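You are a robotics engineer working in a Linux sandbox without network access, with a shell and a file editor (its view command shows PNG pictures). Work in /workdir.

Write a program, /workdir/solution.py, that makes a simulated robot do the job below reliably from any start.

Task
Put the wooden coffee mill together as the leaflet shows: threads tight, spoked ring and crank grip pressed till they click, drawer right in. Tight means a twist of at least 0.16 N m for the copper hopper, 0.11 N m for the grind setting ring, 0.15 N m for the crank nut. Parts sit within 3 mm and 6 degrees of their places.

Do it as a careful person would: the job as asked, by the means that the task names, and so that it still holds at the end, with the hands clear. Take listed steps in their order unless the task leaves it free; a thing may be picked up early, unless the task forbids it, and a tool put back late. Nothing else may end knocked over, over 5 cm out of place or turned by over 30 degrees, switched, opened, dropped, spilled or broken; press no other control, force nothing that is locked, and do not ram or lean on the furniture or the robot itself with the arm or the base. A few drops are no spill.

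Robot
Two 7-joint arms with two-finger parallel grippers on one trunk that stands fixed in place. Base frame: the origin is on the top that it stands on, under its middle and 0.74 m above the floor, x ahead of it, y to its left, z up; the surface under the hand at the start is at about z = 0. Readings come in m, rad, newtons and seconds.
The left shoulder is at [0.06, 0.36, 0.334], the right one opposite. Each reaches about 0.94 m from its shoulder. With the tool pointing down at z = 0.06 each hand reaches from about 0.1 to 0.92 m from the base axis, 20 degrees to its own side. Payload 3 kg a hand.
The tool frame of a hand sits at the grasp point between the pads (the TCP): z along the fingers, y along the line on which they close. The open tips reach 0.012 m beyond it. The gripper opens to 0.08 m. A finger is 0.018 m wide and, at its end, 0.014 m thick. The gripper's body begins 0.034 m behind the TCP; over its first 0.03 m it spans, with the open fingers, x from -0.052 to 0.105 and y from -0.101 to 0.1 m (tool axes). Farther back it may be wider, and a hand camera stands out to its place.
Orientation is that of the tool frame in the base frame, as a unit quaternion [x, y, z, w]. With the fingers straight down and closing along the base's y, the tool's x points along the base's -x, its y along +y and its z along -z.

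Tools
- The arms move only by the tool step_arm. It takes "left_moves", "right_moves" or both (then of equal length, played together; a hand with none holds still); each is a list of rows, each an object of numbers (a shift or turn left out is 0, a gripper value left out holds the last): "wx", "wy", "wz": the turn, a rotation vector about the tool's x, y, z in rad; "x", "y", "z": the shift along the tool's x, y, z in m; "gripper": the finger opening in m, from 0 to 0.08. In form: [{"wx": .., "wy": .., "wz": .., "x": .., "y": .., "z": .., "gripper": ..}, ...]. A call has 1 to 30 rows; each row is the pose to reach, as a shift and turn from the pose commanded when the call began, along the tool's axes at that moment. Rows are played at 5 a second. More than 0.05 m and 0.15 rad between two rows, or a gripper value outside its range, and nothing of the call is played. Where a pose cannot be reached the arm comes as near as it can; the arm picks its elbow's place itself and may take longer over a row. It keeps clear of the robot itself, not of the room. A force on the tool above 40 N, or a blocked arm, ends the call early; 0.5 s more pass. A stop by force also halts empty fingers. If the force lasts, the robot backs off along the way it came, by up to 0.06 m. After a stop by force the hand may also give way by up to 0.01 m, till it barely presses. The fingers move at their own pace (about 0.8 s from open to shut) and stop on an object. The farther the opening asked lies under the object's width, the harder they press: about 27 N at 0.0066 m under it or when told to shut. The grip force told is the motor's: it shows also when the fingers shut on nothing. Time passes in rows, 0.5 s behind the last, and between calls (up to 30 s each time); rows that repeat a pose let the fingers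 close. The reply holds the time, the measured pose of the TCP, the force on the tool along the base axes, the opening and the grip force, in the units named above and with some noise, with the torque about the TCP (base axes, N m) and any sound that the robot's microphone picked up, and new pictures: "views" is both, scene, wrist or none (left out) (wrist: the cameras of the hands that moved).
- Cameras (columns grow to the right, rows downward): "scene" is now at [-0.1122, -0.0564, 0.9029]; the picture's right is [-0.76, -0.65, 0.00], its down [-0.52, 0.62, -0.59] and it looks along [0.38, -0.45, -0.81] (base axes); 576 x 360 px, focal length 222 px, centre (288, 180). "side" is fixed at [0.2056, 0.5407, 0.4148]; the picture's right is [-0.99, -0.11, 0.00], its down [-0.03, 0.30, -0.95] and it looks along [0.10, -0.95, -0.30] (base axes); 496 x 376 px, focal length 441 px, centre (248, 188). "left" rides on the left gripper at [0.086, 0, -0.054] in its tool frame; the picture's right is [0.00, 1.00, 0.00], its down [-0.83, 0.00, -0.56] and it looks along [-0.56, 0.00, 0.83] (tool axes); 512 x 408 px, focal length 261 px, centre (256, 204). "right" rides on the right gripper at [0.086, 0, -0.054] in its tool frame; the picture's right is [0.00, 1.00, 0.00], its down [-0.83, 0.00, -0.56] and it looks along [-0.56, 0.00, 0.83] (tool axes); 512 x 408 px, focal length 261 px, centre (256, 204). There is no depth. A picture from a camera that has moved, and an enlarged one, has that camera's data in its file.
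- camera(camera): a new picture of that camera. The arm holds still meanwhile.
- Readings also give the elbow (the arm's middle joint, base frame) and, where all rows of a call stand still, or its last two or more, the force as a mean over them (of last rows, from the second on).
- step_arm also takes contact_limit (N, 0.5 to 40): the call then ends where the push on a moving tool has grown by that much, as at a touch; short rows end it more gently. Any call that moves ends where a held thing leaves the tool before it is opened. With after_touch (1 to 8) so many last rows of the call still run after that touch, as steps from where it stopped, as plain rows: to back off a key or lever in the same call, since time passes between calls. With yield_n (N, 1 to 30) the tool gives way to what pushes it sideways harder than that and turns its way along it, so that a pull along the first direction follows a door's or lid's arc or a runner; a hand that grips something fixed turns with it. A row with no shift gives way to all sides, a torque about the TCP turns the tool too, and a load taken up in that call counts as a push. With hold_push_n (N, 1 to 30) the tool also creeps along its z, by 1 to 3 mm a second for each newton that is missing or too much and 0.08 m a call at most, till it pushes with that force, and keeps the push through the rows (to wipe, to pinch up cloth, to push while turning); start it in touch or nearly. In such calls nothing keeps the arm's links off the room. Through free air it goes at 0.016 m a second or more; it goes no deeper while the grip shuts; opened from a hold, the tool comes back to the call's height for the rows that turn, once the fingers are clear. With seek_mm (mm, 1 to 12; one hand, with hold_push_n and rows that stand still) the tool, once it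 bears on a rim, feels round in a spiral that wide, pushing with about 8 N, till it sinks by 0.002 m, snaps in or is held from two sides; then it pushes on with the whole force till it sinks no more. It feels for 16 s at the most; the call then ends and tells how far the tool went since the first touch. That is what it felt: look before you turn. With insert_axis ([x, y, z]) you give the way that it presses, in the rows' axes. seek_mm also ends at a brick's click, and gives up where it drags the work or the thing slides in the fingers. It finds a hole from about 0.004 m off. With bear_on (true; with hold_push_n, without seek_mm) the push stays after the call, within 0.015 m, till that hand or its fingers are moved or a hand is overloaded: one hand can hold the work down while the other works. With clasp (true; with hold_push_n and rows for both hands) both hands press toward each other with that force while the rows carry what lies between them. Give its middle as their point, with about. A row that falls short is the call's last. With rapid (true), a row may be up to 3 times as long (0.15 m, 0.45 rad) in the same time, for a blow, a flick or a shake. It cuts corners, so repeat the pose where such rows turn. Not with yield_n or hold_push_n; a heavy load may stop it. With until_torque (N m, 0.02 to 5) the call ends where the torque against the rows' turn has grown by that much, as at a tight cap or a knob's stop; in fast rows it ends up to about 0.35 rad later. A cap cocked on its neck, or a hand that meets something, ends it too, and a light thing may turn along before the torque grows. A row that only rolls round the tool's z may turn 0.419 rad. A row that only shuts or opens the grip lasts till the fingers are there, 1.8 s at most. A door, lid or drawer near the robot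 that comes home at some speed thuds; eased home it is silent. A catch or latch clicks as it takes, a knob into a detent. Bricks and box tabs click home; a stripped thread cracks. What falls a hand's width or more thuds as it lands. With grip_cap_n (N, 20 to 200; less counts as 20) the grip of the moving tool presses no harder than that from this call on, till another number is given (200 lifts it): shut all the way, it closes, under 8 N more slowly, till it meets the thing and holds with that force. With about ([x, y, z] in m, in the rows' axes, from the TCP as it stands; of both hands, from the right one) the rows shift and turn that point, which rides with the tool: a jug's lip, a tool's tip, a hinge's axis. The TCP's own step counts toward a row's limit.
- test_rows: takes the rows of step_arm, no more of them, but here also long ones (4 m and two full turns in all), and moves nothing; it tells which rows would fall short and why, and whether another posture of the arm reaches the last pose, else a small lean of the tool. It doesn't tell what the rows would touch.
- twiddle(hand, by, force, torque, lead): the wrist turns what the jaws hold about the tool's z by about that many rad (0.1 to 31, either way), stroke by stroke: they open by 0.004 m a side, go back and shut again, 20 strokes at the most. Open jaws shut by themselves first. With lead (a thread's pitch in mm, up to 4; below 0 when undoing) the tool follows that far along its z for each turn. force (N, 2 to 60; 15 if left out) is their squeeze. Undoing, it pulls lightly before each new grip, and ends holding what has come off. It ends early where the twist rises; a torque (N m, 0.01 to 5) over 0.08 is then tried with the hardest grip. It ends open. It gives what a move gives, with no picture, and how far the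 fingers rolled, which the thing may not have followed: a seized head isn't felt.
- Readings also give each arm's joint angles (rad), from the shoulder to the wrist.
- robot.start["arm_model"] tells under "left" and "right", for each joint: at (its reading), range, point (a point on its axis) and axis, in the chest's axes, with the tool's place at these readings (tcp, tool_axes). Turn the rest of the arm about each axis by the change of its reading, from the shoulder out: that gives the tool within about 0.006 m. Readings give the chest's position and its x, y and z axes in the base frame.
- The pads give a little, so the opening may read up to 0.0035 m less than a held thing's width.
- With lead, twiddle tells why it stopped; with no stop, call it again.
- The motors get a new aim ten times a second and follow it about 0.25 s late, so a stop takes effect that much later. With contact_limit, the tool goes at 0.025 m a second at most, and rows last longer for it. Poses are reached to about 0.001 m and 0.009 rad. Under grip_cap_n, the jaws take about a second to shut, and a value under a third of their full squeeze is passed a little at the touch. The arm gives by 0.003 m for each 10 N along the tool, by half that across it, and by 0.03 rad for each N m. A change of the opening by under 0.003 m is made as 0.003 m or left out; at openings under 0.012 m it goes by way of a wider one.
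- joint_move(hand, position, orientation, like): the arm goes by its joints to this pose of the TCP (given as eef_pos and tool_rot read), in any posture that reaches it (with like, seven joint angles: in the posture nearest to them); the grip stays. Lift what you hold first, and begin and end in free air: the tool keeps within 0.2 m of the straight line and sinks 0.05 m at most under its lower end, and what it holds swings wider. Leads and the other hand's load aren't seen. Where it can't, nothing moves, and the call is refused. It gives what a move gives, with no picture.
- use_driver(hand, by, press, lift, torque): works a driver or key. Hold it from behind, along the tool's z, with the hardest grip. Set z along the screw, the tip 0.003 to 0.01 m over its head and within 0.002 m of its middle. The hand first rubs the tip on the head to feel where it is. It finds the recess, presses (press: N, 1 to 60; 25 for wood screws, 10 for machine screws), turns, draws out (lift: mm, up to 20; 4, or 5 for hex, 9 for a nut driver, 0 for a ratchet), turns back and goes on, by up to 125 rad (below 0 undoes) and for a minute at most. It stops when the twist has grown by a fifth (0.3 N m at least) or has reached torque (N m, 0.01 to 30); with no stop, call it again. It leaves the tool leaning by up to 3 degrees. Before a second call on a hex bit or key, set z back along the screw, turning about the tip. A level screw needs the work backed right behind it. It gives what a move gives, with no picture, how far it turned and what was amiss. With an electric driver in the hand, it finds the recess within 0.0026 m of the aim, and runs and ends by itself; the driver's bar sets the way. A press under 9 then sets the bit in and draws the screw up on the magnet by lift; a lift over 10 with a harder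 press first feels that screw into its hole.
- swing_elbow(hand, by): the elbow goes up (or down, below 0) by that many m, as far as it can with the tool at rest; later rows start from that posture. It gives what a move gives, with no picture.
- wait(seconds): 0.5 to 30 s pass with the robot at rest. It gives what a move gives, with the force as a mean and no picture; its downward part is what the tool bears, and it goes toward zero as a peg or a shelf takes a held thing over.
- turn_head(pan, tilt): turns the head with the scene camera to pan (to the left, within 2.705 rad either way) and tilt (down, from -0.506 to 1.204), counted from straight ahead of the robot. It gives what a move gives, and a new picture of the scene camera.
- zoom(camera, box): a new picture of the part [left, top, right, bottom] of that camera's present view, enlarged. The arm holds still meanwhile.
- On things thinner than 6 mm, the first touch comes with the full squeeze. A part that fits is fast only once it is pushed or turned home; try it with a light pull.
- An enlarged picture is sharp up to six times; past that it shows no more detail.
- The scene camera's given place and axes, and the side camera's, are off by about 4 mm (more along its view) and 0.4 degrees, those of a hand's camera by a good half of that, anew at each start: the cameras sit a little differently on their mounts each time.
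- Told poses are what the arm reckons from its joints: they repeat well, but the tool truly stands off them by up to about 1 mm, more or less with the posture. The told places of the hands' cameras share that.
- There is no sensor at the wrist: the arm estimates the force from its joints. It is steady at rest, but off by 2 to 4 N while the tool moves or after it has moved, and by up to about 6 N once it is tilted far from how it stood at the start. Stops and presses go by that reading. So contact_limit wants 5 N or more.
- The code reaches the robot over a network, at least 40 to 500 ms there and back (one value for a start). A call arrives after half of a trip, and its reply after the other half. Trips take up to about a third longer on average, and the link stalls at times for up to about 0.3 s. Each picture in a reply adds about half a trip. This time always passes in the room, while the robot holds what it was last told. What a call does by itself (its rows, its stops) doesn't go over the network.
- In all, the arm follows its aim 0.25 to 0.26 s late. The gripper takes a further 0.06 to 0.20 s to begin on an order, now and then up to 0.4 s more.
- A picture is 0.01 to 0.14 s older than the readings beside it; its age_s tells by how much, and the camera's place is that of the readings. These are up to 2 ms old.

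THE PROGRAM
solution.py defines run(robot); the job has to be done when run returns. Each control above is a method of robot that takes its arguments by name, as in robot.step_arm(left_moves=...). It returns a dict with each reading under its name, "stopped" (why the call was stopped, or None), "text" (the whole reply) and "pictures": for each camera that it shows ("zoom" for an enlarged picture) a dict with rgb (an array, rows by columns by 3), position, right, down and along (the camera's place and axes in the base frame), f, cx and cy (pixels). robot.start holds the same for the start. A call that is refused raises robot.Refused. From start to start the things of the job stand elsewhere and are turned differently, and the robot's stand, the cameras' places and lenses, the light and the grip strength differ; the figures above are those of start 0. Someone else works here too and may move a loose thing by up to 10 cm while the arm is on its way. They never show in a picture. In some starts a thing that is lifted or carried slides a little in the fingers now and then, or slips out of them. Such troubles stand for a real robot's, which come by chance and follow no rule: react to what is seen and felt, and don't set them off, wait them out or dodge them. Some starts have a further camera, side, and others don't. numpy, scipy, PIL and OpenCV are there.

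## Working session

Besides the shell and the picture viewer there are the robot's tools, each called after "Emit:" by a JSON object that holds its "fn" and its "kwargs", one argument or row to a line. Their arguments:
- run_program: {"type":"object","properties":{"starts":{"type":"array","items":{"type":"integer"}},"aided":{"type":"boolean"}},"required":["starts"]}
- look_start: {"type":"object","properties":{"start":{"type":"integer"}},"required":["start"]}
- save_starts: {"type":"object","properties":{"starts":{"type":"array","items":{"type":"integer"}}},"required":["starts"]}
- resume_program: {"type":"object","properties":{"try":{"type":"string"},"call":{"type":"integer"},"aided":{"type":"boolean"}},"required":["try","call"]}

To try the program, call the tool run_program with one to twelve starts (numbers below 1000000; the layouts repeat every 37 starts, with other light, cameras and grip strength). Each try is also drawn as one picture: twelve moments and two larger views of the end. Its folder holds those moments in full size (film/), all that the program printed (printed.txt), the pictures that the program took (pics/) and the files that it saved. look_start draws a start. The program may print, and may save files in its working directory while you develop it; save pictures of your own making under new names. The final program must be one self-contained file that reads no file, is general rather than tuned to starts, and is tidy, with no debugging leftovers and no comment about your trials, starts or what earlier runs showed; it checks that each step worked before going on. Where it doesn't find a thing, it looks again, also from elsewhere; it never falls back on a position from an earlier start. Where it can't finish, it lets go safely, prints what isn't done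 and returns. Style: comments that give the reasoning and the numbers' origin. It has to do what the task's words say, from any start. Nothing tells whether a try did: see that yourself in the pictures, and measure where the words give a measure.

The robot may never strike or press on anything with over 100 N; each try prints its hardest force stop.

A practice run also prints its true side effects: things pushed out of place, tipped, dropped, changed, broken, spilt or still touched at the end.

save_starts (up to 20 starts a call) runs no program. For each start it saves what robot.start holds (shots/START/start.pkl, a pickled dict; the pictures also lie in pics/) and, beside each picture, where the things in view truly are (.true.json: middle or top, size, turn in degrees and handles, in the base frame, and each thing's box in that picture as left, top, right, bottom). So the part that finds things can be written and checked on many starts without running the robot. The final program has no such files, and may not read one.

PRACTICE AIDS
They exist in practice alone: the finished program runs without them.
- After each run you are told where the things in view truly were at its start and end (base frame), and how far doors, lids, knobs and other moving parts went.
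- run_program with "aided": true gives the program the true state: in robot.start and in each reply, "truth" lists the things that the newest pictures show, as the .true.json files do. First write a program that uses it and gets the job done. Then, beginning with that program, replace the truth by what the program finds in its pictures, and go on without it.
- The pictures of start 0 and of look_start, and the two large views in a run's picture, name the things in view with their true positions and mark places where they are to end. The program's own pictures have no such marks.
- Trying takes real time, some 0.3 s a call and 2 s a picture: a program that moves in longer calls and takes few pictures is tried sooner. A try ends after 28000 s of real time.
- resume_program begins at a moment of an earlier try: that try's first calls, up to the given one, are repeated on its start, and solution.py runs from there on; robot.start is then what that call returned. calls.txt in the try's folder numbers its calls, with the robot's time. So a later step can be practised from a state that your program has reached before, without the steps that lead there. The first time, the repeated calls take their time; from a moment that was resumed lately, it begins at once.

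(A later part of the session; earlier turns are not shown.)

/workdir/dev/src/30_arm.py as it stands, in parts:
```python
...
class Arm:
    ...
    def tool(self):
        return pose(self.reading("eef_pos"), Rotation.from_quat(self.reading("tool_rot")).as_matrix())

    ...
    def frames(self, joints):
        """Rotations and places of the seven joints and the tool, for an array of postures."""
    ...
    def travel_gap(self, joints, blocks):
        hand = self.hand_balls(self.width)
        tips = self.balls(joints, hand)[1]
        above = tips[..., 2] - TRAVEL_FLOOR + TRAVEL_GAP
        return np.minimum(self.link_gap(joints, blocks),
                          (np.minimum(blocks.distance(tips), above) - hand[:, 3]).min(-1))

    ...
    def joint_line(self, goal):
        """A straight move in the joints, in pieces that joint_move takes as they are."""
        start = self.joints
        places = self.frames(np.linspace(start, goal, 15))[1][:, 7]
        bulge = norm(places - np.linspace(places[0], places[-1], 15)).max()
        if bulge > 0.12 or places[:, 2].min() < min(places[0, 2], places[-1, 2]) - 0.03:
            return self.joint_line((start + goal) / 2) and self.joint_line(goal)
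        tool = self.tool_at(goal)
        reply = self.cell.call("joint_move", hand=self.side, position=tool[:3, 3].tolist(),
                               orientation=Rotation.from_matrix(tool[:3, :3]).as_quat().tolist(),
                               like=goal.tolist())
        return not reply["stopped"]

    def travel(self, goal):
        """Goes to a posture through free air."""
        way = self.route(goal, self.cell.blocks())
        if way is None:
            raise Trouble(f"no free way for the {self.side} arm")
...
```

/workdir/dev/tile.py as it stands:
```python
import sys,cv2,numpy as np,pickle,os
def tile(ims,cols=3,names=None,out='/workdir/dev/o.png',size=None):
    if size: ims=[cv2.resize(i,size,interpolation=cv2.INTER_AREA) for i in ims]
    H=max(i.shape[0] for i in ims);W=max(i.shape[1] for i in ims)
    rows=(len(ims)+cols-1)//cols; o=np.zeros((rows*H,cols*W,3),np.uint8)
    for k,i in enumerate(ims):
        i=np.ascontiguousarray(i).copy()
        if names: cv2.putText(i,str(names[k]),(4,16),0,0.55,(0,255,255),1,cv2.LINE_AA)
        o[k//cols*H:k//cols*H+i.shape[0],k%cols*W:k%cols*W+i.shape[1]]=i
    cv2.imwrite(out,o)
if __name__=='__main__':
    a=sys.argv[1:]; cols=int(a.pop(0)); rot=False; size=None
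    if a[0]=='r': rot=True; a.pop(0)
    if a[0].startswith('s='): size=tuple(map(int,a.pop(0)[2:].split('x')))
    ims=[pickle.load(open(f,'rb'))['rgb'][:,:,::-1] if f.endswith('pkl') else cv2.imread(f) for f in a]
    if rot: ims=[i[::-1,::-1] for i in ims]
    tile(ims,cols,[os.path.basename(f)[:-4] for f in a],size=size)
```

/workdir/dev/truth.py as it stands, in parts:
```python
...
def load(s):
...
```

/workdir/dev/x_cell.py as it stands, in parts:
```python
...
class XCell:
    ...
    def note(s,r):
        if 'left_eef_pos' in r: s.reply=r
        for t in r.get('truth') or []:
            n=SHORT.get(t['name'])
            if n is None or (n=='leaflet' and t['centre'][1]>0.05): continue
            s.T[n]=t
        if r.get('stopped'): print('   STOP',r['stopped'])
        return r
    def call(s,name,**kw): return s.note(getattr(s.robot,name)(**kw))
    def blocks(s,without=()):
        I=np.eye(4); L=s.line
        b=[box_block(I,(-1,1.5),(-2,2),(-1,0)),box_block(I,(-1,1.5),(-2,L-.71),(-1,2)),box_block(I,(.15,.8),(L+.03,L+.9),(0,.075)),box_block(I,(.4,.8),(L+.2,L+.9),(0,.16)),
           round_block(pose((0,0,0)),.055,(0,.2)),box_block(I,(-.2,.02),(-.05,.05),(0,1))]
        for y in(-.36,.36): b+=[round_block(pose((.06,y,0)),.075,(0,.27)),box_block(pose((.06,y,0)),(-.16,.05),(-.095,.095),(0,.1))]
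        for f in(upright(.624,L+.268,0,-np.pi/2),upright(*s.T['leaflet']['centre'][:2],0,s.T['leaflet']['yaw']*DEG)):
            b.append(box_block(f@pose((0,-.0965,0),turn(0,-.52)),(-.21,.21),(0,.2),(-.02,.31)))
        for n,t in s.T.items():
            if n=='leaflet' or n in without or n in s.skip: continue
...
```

```bash
cd /workdir; python3 - <<'E'
s=open('dev/x_cell.py').read()
s=s.replace("""    def call(s,name,**kw): return s.note(getattr(s.robot,name)(**kw))
""","""    def call(s,name,**kw):
        try: r=s.note(getattr(s.robot,name)(**kw))
        except s.robot.Refused as e:
            print('   REFUSED',name,e,kw if name=='joint_move' else '',s.reply[kw.get('hand','right')+'_joint angles']); raise
        if name=='joint_move':
            e=np.array(r[kw['hand']+'_joint angles'])-kw['like']
            if abs(e).max()>0.05: print('   like',np.round(kw['like'],2),'err',e.round(2))
        return r
""")
open('dev/x_cell.py','w').write(s)
s=open('dev/src/30_arm.py').read()
s=s.replace("""        reply = self.cell.call("joint_move", hand=self.side, position=tool[:3, 3].tolist(),
                               orientation=Rotation.from_matrix(tool[:3, :3]).as_quat().tolist(),
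                               like=goal.tolist())
        return not reply["stopped"]
""","""        try:
            reply = self.cell.call("joint_move", hand=self.side, position=tool[:3, 3].tolist(),
                                   orientation=Rotation.from_matrix(tool[:3, :3]).as_quat().tolist(),
                                   like=goal.tolist())
        except self.cell.robot.Refused:
            return (abs(goal - start).max() > 0.3 and self.joint_line((start + goal) / 2)
                    and self.joint_line(goal))
        return not reply["stopped"]
""")
open('dev/src/30_arm.py','w').write(s)
E
cat dev/src/10_geom.py dev/src/30_arm.py dev/x_cell.py dev/x3.py > solution.py
```

```text
(no output)
```

Emit:
{"fn": "run_program", "kwargs": {
  "starts": [19],
  "aided": true
}}

```text
start 19: the program ran to its end; ended at 335 s after 162 calls; force stops 0; side effects: none; picture: runs/008_start19/film.png
truly, at the start (base frame, m): wooden coffee mill middle [0.4, -0.125, 0.04], turned -90.0 degrees; grounds drawer middle [0.231, -0.241, 0.022], turned -81.0 degrees; ring burr middle [0.213, -0.128, 0.01], turned -110.0 degrees; burr shaft middle [0.469, -0.273, 0.066], turned -88.0 degrees; bronze bush middle [0.514, -0.381, 0.012], turned 107.0 degrees; crank spacer middle [0.504, -0.177, 0.004], turned 96.0 degrees; mill crank middle [0.144, -0.103, 0.012], turned -78.0 degrees; copper hopper middle [0.303, 0.1, 0.028], turned 143.0 degrees; spoked bearing ring middle [0.468, 0.141, 0.01], turned 149.0 degrees; grind setting ring middle [0.282, -0.114, 0.01], turned -78.0 degrees; crank nut middle [0.458, -0.002, 0.009], turned -65.0 degrees; crank grip middle [0.206, 0.114, 0.014], turned 135.0 degrees; leaflet middle [0.624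, -0.12, 0.133], turned -90.0 degrees; shaft holder middle [0.471, -0.307, 0.014], turned -88.0 degrees; mesh filter middle [0.44, 0.25, 0.032], turned -90.0 degrees; teal dripper middle [0.31, 0.239, 0.033], turned -90.0 degrees
truly, at the end (base frame, m): wooden coffee mill middle [0.414, -0.124, 0.04], turned -88.0 degrees; grounds drawer middle [0.231, -0.241, 0.022], turned -81.0 degrees; ring burr middle [0.213, -0.128, 0.01], turned -110.0 degrees; burr shaft middle [0.469, -0.273, 0.066], turned -88.0 degrees; bronze bush middle [0.514, -0.381, 0.012], turned 107.0 degrees; crank spacer middle [0.504, -0.177, 0.004], turned 96.0 degrees; mill crank middle [0.144, -0.103, 0.012], turned -78.0 degrees; copper hopper middle [0.303, 0.1, 0.028], turned 143.0 degrees; spoked bearing ring middle [0.468, 0.141, 0.01], turned 149.0 degrees; grind setting ring middle [0.282, -0.114, 0.01], turned -78.0 degrees; crank nut middle [0.458, -0.002, 0.009], turned -65.0 degrees; crank grip middle [0.206, 0.114, 0.014], turned 135.0 degrees; shaft holder middle [0.471, -0.307, 0.014], turned -88.0 degrees; leaflet middle [0.624, -0.12, 0.133], turned -90.0 degrees; walnut post middle [0.475, 0.43, 0.074], turned -90.0 degrees; walnut post middle [0.475, 0.49, 0.074], turned -90.0 degrees
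ke': [-0.7345969675262308, 0.26323477342864, 1.3331156938459172, 2.8682175677416835, -0.8975504591718709, 0.3293951080400334, -3.0223547899159664]} [-0.55, 0.251, 1.295, 2.794, -0.923, 0.424, -3.084]
the right arm was stopped on its way
   like [-0.97  0.31  1.62  2.85 -0.8   0.43 -3.07] err [ 0.01  0.04 -0.02 -0.01 -0.07  0.02  0.04]
   like [-0.53  0.07  1.42  2.88 -0.7  -0.23 -1.59] err [-0.05  0.01  0.05  0.01  0.03  0.   -0.03]
   like [ 0.66  0.4   0.07  2.28 -0.06  0.47 -3.31] err [-0.06  0.    0.05  0.   -0.03 -0.    0.02]
   like [ 1.48  0.07 -0.9   2.69 -2.19 -0.17 -2.21] err [-0.05 -0.    0.06 -0.01 -0.05  0.    0.06]
   like [ 1.87  0.28 -0.77  2.62 -2.59 -0.37 -2.35] err [-0.07 -0.01  0.1  -0.01 -0.1   0.01  0.12]
   like [ 1.25  0.04 -0.41  2.49 -2.   -0.02 -1.62] err [ 0.09  0.   -0.1   0.    0.01 -0.01 -0.01]
   like [ 0.39  0.31  0.75  2.59  2.56 -0.39 -2.88] err [-0.05  0.01  0.07  0.01 -0.07 -0.01  0.08]
no view [ 0.504 -0.177  0.004] -0.55 0.17
no view [ 0.504 -0.177  0.004] -0.55 0.2
   like [ 0.23 -0.05  0.01  2.63  0.63  0.68 -1.59] err [-0.09 -0.    0.09  0.    0.   -0.   -0.  ]
   like [ 0.25  0.16 -0.17  2.58  1.19  0.61 -2.4 ] err [-0.05 -0.    0.06  0.   -0.01 -0.01  0.01]
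   like [ 0.37  0.1  -0.13  2.54  0.43  0.42 -0.98] err [ 0.11  0.   -0.11  0.    0.02  0.   -0.01]
no view [ 0.504 -0.177  0.004] 0.5 0.13
no view [ 0.504 -0.177  0.004] 0.5 0.16
   like [ 0.52  0.19  0.2   2.3  -0.34  0.54  0.04] err [ 0.06 -0.   -0.06  0.    0.02 -0.   -0.01]
   like [ 0.46 -0.05 -0.34  2.67  1.5   0.35 -1.91] err [-0.16  0.    0.16 -0.   -0.01  0.01  0.01]
   like [-0.02  0.19  0.07  2.3   0.32  1.09  0.44] err [-0.05 -0.    0.05  0.   -0.01 -0.01  0.  ]
   like [ 0.02  0.03  0.18  2.44  0.13  1.29 -1.18] err [-0.08  0.    0.08  0.    0.   -0.   -0.  ]
   like [ 0.24  0.03  0.18  2.53  0.04  1.21 -2.21] err [-0.2   0.    0.2   0.   -0.01 -0.   -0.  ]
   like [ 0.49  0.05  0.09  2.64  0.02  1.   -3.12] err [-0.11  0.    0.11 -0.   -0.01  0.    0.01]
   like [-0.24 -0.1   0.78  2.7  -1.29  0.25 -2.22] err [ 0.05  0.   -0.05 -0.   -0.02  0.01  0.01]
   like [ 0.73  0.04 -0.18  2.75  0.8   0.39 -0.15] err [-0.06 -0.    0.05  0.    0.   -0.   -0.01]
   like [ 1.26  0.19 -0.59  2.68  1.59 -0.09 -0.37] err [-0.06 -0.01  0.06 -0.    0.   -0.01 -0.01]
   like [ 0.06 -0.03  0.09  2.76  0.01  0.41  0.35] err [ 0.22  0.   -0.22  0.   -0.01 -0.01  0.01]
   like [ 0.23  0.13 -0.05  2.49  0.12  0.64  0.31] err [ 0.05  0.   -0.05  0.    0.01 -0.   -0.01]
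```

```bash
cd /workdir; ls runs/008*/ | tr '\n' ' '; cat runs/008*/printed.txt | head -40
```

```text
burr_0.pkl burr_1.pkl burr_2.pkl bush_0.pkl bush_1.pkl bush_2.pkl calls.txt crank_0.pkl crank_1.pkl crank_2.pkl crankm_0.pkl crankm_1.pkl crankm_2.pkl crankp_0.pkl crankp_1.pkl crankp_2.pkl drawer_0.pkl drawer_1.pkl drawer_2.pkl film film.png grip_0.pkl grip_1.pkl grip_2.pkl holder_0.pkl holder_1.pkl holder_2.pkl hopper_0.pkl hopper_1.pkl hopper_2.pkl mill_0.pkl mill_1.pkl mill_2.pkl mill_3.pkl mill_4.pkl mill_5.pkl mill_6.pkl mill_7.pkl mill_8.pkl millz_0.pkl millz_1.pkl millz_2.pkl millz_3.pkl millz_4.pkl millz_5.pkl millz_6.pkl millz_7.pkl millz_8.pkl nut_0.pkl nut_1.pkl nut_2.pkl pics printed.txt setting_0.pkl setting_1.pkl setting_2.pkl shaft_0.pkl shaft_1.pkl shaft_2.pkl shaftbot_0.pkl shaftbot_1.pkl shaftbot_2.pkl shafttop_0.pkl shafttop_1.pkl shafttop_2.pkl solution.py spacer_0.pkl spacer_1.pkl spacer_2.pkl spoked_0.pkl spoked_1.pkl spoked_2.pkl    like [ 0.13 -0.06  0.47  2.66  0.05  0.53 -2.45] err [ 0.23  0.01 -0.24  0.   -0.03 -0.    0.02]
   like [0.04 0.17 0.44 2.26 0.17 1.18 0.39] err [ 0.05 -0.   -0.05 -0.    0.01  0.01 -0.01]
   like [ 0.09 -0.08  0.14  2.73 -2.15 -0.27  1.64] err [-0.05 -0.    0.05  0.01  0.02 -0.   -0.03]
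   like [-0.07 -0.26  1.45  2.81  2.21 -0.33 -0.95] err [ 0.04  0.03 -0.02  0.02 -0.09 -0.02  0.1 ]
   like [ 0.67  0.55  0.19  2.34 -0.01 -0.29 -0.18] err [ 0.02 -0.   -0.04 -0.   -0.09  0.    0.09]
   REFUSED joint_move it found no way there; nothing moved {'hand': 'right', 'position': [0.2815217842280984, -0.11604975793530416, 0.0803446661902917], 'orientation': [0.7833269096274835, 0.6216099682706643, -1.2685630026002956e-17, -3.022144998162991e-17], 'like': [-0.7345969675262308, 0.26323477342864, 1.3331156938459172, 2.8682175677416835, -0.8975504591718709, 0.3293951080400334, -3.0223547899159664]} [0.084, 0.171, 1.119, 2.573, -0.942, 0.681, -3.309]
   REFUSED joint_move it found no way there; nothing moved {'hand': 'right', 'position': [0.2815217842280984, -0.11604975793530416, 0.0803446661902917], 'orientation': [0.7833269096274835, 0.6216099682706643, -1.2685630026002956e-17, -3.022144998162991e-17], 'like': [-0.7345969675262308, 0.26323477342864, 1.3331156938459172, 2.8682175677416835, -0.8975504591718709, 0.3293951080400334, -3.0223547899159664]} [-0.332, 0.216, 1.23, 2.723, -0.927, 0.503, -3.163]
   REFUSED joint_move it found no way there; nothing moved {'hand': 'right', 'position': [0.2815217842280984, -0.11604975793530416, 0.0803446661902917], 'orientation': [0.7833269096274835, 0.6216099682706643, -1.2685630026002956e-17, -3.022144998162991e-17], 'like': [-0.7345969675262308, 0.26323477342864, 1.3331156938459172, 2.8682175677416835, -0.8975504591718709, 0.3293951080400334, -3.0223547899159664]} [-0.55, 0.251, 1.295, 2.794, -0.923, 0.424, -3.084]
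the right arm was stopped on its way
   like [-0.97  0.31  1.62  2.85 -0.8   0.43 -3.07] err [ 0.01  0.04 -0.02 -0.01 -0.07  0.02  0.04]
   like [-0.53  0.07  1.42  2.88 -0.7  -0.23 -1.59] err [-0.05  0.01  0.05  0.01  0.03  0.   -0.03]
   like [ 0.66  0.4   0.07  2.28 -0.06  0.47 -3.31] err [-0.06  0.    0.05  0.   -0.03 -0.    0.02]
   like [ 1.48  0.07 -0.9   2.69 -2.19 -0.17 -2.21] err [-0.05 -0.    0.06 -0.01 -0.05  0.    0.06]
   like [ 1.87  0.28 -0.77  2.62 -2.59 -0.37 -2.35] err [-0.07 -0.01  0.1  -0.01 -0.1   0.01  0.12]
   like [ 1.25  0.04 -0.41  2.49 -2.   -0.02 -1.62] err [ 0.09  0.   -0.1   0.    0.01 -0.01 -0.01]
   like [ 0.39  0.31  0.75  2.59  2.56 -0.39 -2.88] err [-0.05  0.01  0.07  0.01 -0.07 -0.01  0.08]
no view [ 0.504 -0.177  0.004] -0.55 0.17
no view [ 0.504 -0.177  0.004] -0.55 0.2
   like [ 0.23 -0.05  0.01  2.63  0.63  0.68 -1.59] err [-0.09 -0.    0.09  0.    0.   -0.   -0.  ]
   like [ 0.25  0.16 -0.17  2.58  1.19  0.61 -2.4 ] err [-0.05 -0.    0.06  0.   -0.01 -0.01  0.01]
   like [ 0.37  0.1  -0.13  2.54  0.43  0.42 -0.98] err [ 0.11  0.   -0.11  0.    0.02  0.   -0.01]
no view [ 0.504 -0.177  0.004] 0.5 0.13
no view [ 0.504 -0.177  0.004] 0.5 0.16
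   like [ 0.52  0.19  0.2   2.3  -0.34  0.54  0.04] err [ 0.06 -0.   -0.06  0.    0.02 -0.   -0.01]
   like [ 0.46 -0.05 -0.34  2.67  1.5   0.35 -1.91] err [-0.16  0.    0.16 -0.   -0.01  0.01  0.01]
   like [-0.02  0.19  0.07  2.3   0.32  1.09  0.44] err [-0.05 -0.    0.05  0.   -0.01 -0.01  0.  ]
   like [ 0.02  0.03  0.18  2.44  0.13  1.29 -1.18] err [-0.08  0.    0.08  0.    0.   -0.   -0.  ]
   like [ 0.24  0.03  0.18  2.53  0.04  1.21 -2.21] err [-0.2   0.    0.2   0.   -0.01 -0.   -0.  ]
   like [ 0.49  0.05  0.09  2.64  0.02  1.   -3.12] err [-0.11  0.    0.11 -0.   -0.01  0.    0.01]
   like [-0.24 -0.1   0.78  2.7  -1.29  0.25 -2.22] err [ 0.05  0.   -0.05 -0.   -0.02  0.01  0.01]
   like [ 0.73  0.04 -0.18  2.75  0.8   0.39 -0.15] err [-0.06 -0.    0.05  0.    0.   -0.   -0.01]
   like [ 1.26  0.19 -0.59  2.68  1.59 -0.09 -0.37] err [-0.06 -0.01  0.06 -0.    0.   -0.01 -0.01]
   like [ 0.06 -0.03  0.09  2.76  0.01  0.41  0.35] err [ 0.22  0.   -0.22  0.   -0.01 -0.01  0.01]
   like [ 0.23  0.13 -0.05  2.49  0.12  0.64  0.31] err [ 0.05  0.   -0.05  0.    0.01 -0.   -0.01]
```

```bash
cd /workdir; python3 - <<'E'
import pickle,glob,os,numpy as np
last=None
for f in sorted(glob.glob('runs/008*/*.pkl'),key=os.path.getmtime):
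    p=pickle.load(open(f,'rb'));m=p['truth']['mill']
    k=(m['centre'],m['yaw'])
    if k!=last: print(f,k,p['tool'][:3,3],p['q']);last=k
E
cd runs/008*; python3 ../../dev/tile.py 4 r s=460x366 hopper_[02].pkl burr_[02].pkl drawer_?.pkl holder_0.pkl crank_0.pkl crankp_0.pkl crankm_0.pkl crankm_2.pkl spoked_0.pkl bush_0.pkl nut_0.pkl millz_8.pkl
```

```text
runs/008_start19/mill_0.pkl ([0.4, -0.125, 0.04], -90.0) [ 0.3994 -0.116   0.1569] [-0.712 -0.25   1.403  2.649  0.449  0.581  1.805]
runs/008_start19/spacer_0.pkl ([0.414, -0.124, 0.04], -88.0) [ 0.4843 -0.2919  0.1024] [ 0.192  0.155 -0.117  2.585  1.182  0.597 -2.391]
```

View /workdir/dev/o.png

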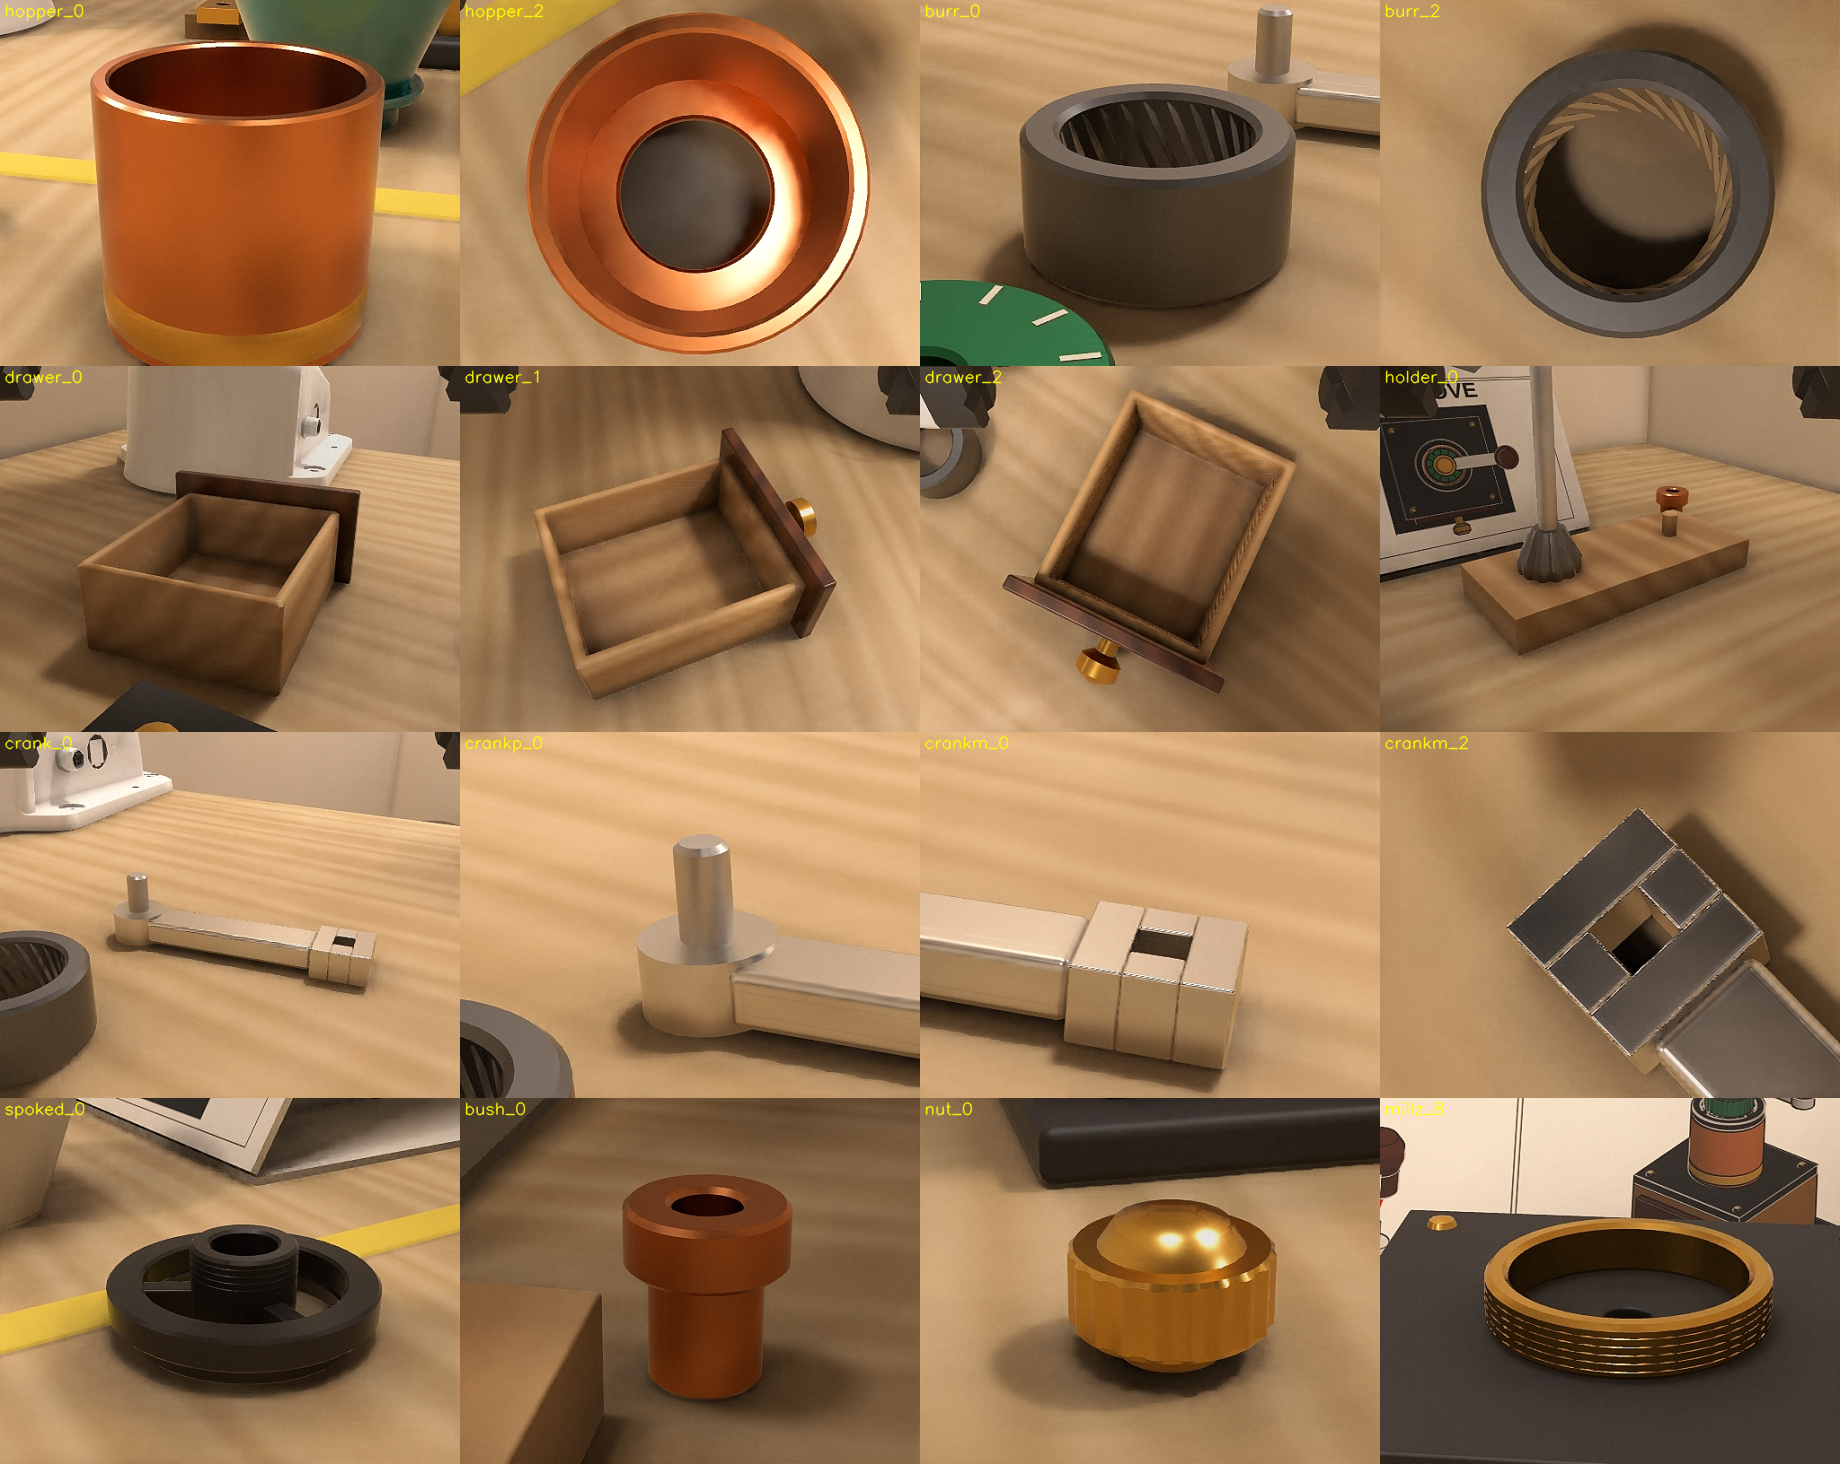

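```bash
cd /workdir; cat > dev/t.py <<'E'
import pickle,types,glob
exec(open('dev/src/10_geom.py').read());exec(open('dev/src/30_arm.py').read());exec(open('dev/x_cell.py').read())
d=pickle.load(open('shots/19/start.pkl','rb'))
c=XCell(types.SimpleNamespace(start=d),.167);a=c.right
p=pickle.load(open('runs/008_start19/burr_2.pkl','rb'));c.T=p['truth'];q0=p['q'];print(q0,p['tool'][:3,3])
q1=pickle.load(open('runs/008_start19/spacer_0.pkl','rb'))['q']
qm=np.array([ 0.23,-0.05,0.01,2.63,0.63,0.68,-1.59])
c.reply=dict(d);c.reply['left_joint angles']=[0,-.5,0,2.4,0,1.2,0]
B=c.blocks()
for s,e in((q0,qm),(qm,q1)):
    w=np.linspace(s,e,12);print(a.travel_gap(w,B));print(a.frames(w)[1][:,7].T)
E
python3 dev/t.py; ls runs/008*/pics | tr '\n' ' ' | sed 's/[0-9]*_zoom.json//g' ; sed -n 100,125p runs/008*/calls.txt | tr '\n' ';'; ls runs/008*/film
```

```text
[0.408 0.253 0.442 2.655 0.028 0.745 0.241] [ 0.2436 -0.1075  0.0506]
[-0.0031  0.0003  0.0046 -0.0057 -0.0068 -0.0054  0.0041  0.0162  0.0302  0.0371  0.038   0.038 ]
[[ 0.2435  0.2643  0.285   0.3056  0.326   0.3461  0.3657  0.3848  0.4033  0.421   0.4377  0.4535]
 [-0.1076 -0.1127 -0.1189 -0.126  -0.1343 -0.1438 -0.1544 -0.1663 -0.1795 -0.1939 -0.2095 -0.2265]
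 [ 0.0503  0.0572  0.0648  0.073   0.082   0.0917  0.102   0.113   0.1246  0.1369  0.1497  0.163 ]]
[0.038  0.0362 0.035  0.0347 0.035  0.0343 0.0293 0.0249 0.0216 0.0198 0.0205 0.0202]
[[ 0.4535  0.4568  0.46    0.4633  0.4664  0.4694  0.4723  0.475   0.4776  0.4799  0.4819  0.4837]
 [-0.2265 -0.2305 -0.2349 -0.2397 -0.2449 -0.2505 -0.2564 -0.2627 -0.2694 -0.2764 -0.2837 -0.2914]
 [ 0.163   0.158   0.1528  0.1476  0.1423  0.1369  0.1314  0.1258  0.1201  0.1143  0.1084  0.1025]]
000_left.json 000_left.png 000_right.json 000_right.png 000_scene.json 000_scene.png 000_side.json 000_side.png  004_zoom.png  005_zoom.png  007_zoom.png  008_zoom.png  011_zoom.png  012_zoom.png  014_zoom.png  015_zoom.png  019_zoom.png  020_zoom.png  022_zoom.png  023_zoom.png  026_zoom.png  027_zoom.png  029_zoom.png  030_zoom.png  033_zoom.png  035_zoom.png  038_zoom.png  041_zoom.png  046_zoom.png  051_zoom.png  055_zoom.png  060_zoom.png  065_zoom.png  076_zoom.png  080_zoom.png  084_zoom.png  088_zoom.png  092_zoom.png  097_zoom.png  100_zoom.png  104_zoom.png  108_zoom.png  109_zoom.png  110_zoom.png  115_zoom.png  116_zoom.png  117_zoom.png  122_zoom.png  123_zoom.png  124_zoom.png  128_zoom.png  132_zoom.png  135_zoom.png  140_zoom.png  146_zoom.png  149_zoom.png  153_zoom.png  156_zoom.png  160_zoom.png  164_zoom.png  165_zoom.png  166_zoom.png  168_zoom.png  169_zoom.png  170_zoom.png  172_zoom.png  173_zoom.png  174_zoom.png  179_zoom.png  182_zoom.png  186_zoom.png  190_zoom.png  194_zoom.png  198_zoom.png 100 209.0 s joint_move;101 209.3 s zoom;102 217.1 s joint_move;103 219.7 s joint_move;104 220.1 s zoom;105 224.4 s joint_move;106 226.8 s joint_move;107 228.9 s joint_move;108 229.2 s zoom;109 233.1 s joint_move;110 234.8 s joint_move;111 236.5 s joint_move;112 239.2 s joint_move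;113 239.5 s zoom;114 243.1 s joint_move;115 245.2 s joint_move;116 245.5 s zoom;117 252.9 s joint_move;118 255.4 s joint_move;119 255.7 s zoom;120 260.7 s joint_move;121 261.0 s zoom;122 266.7 s joint_move;123 268.7 s joint_move;124 270.6 s joint_move;125 271.0 s zoom;00_0s.png
01_19s.png
02_43s.png
03_59s.png
04_75s.png
05_105s.png
06_128s.png
07_166s.png
08_197s.png
09_233s.png
10_297s.png
11_335s.png
```

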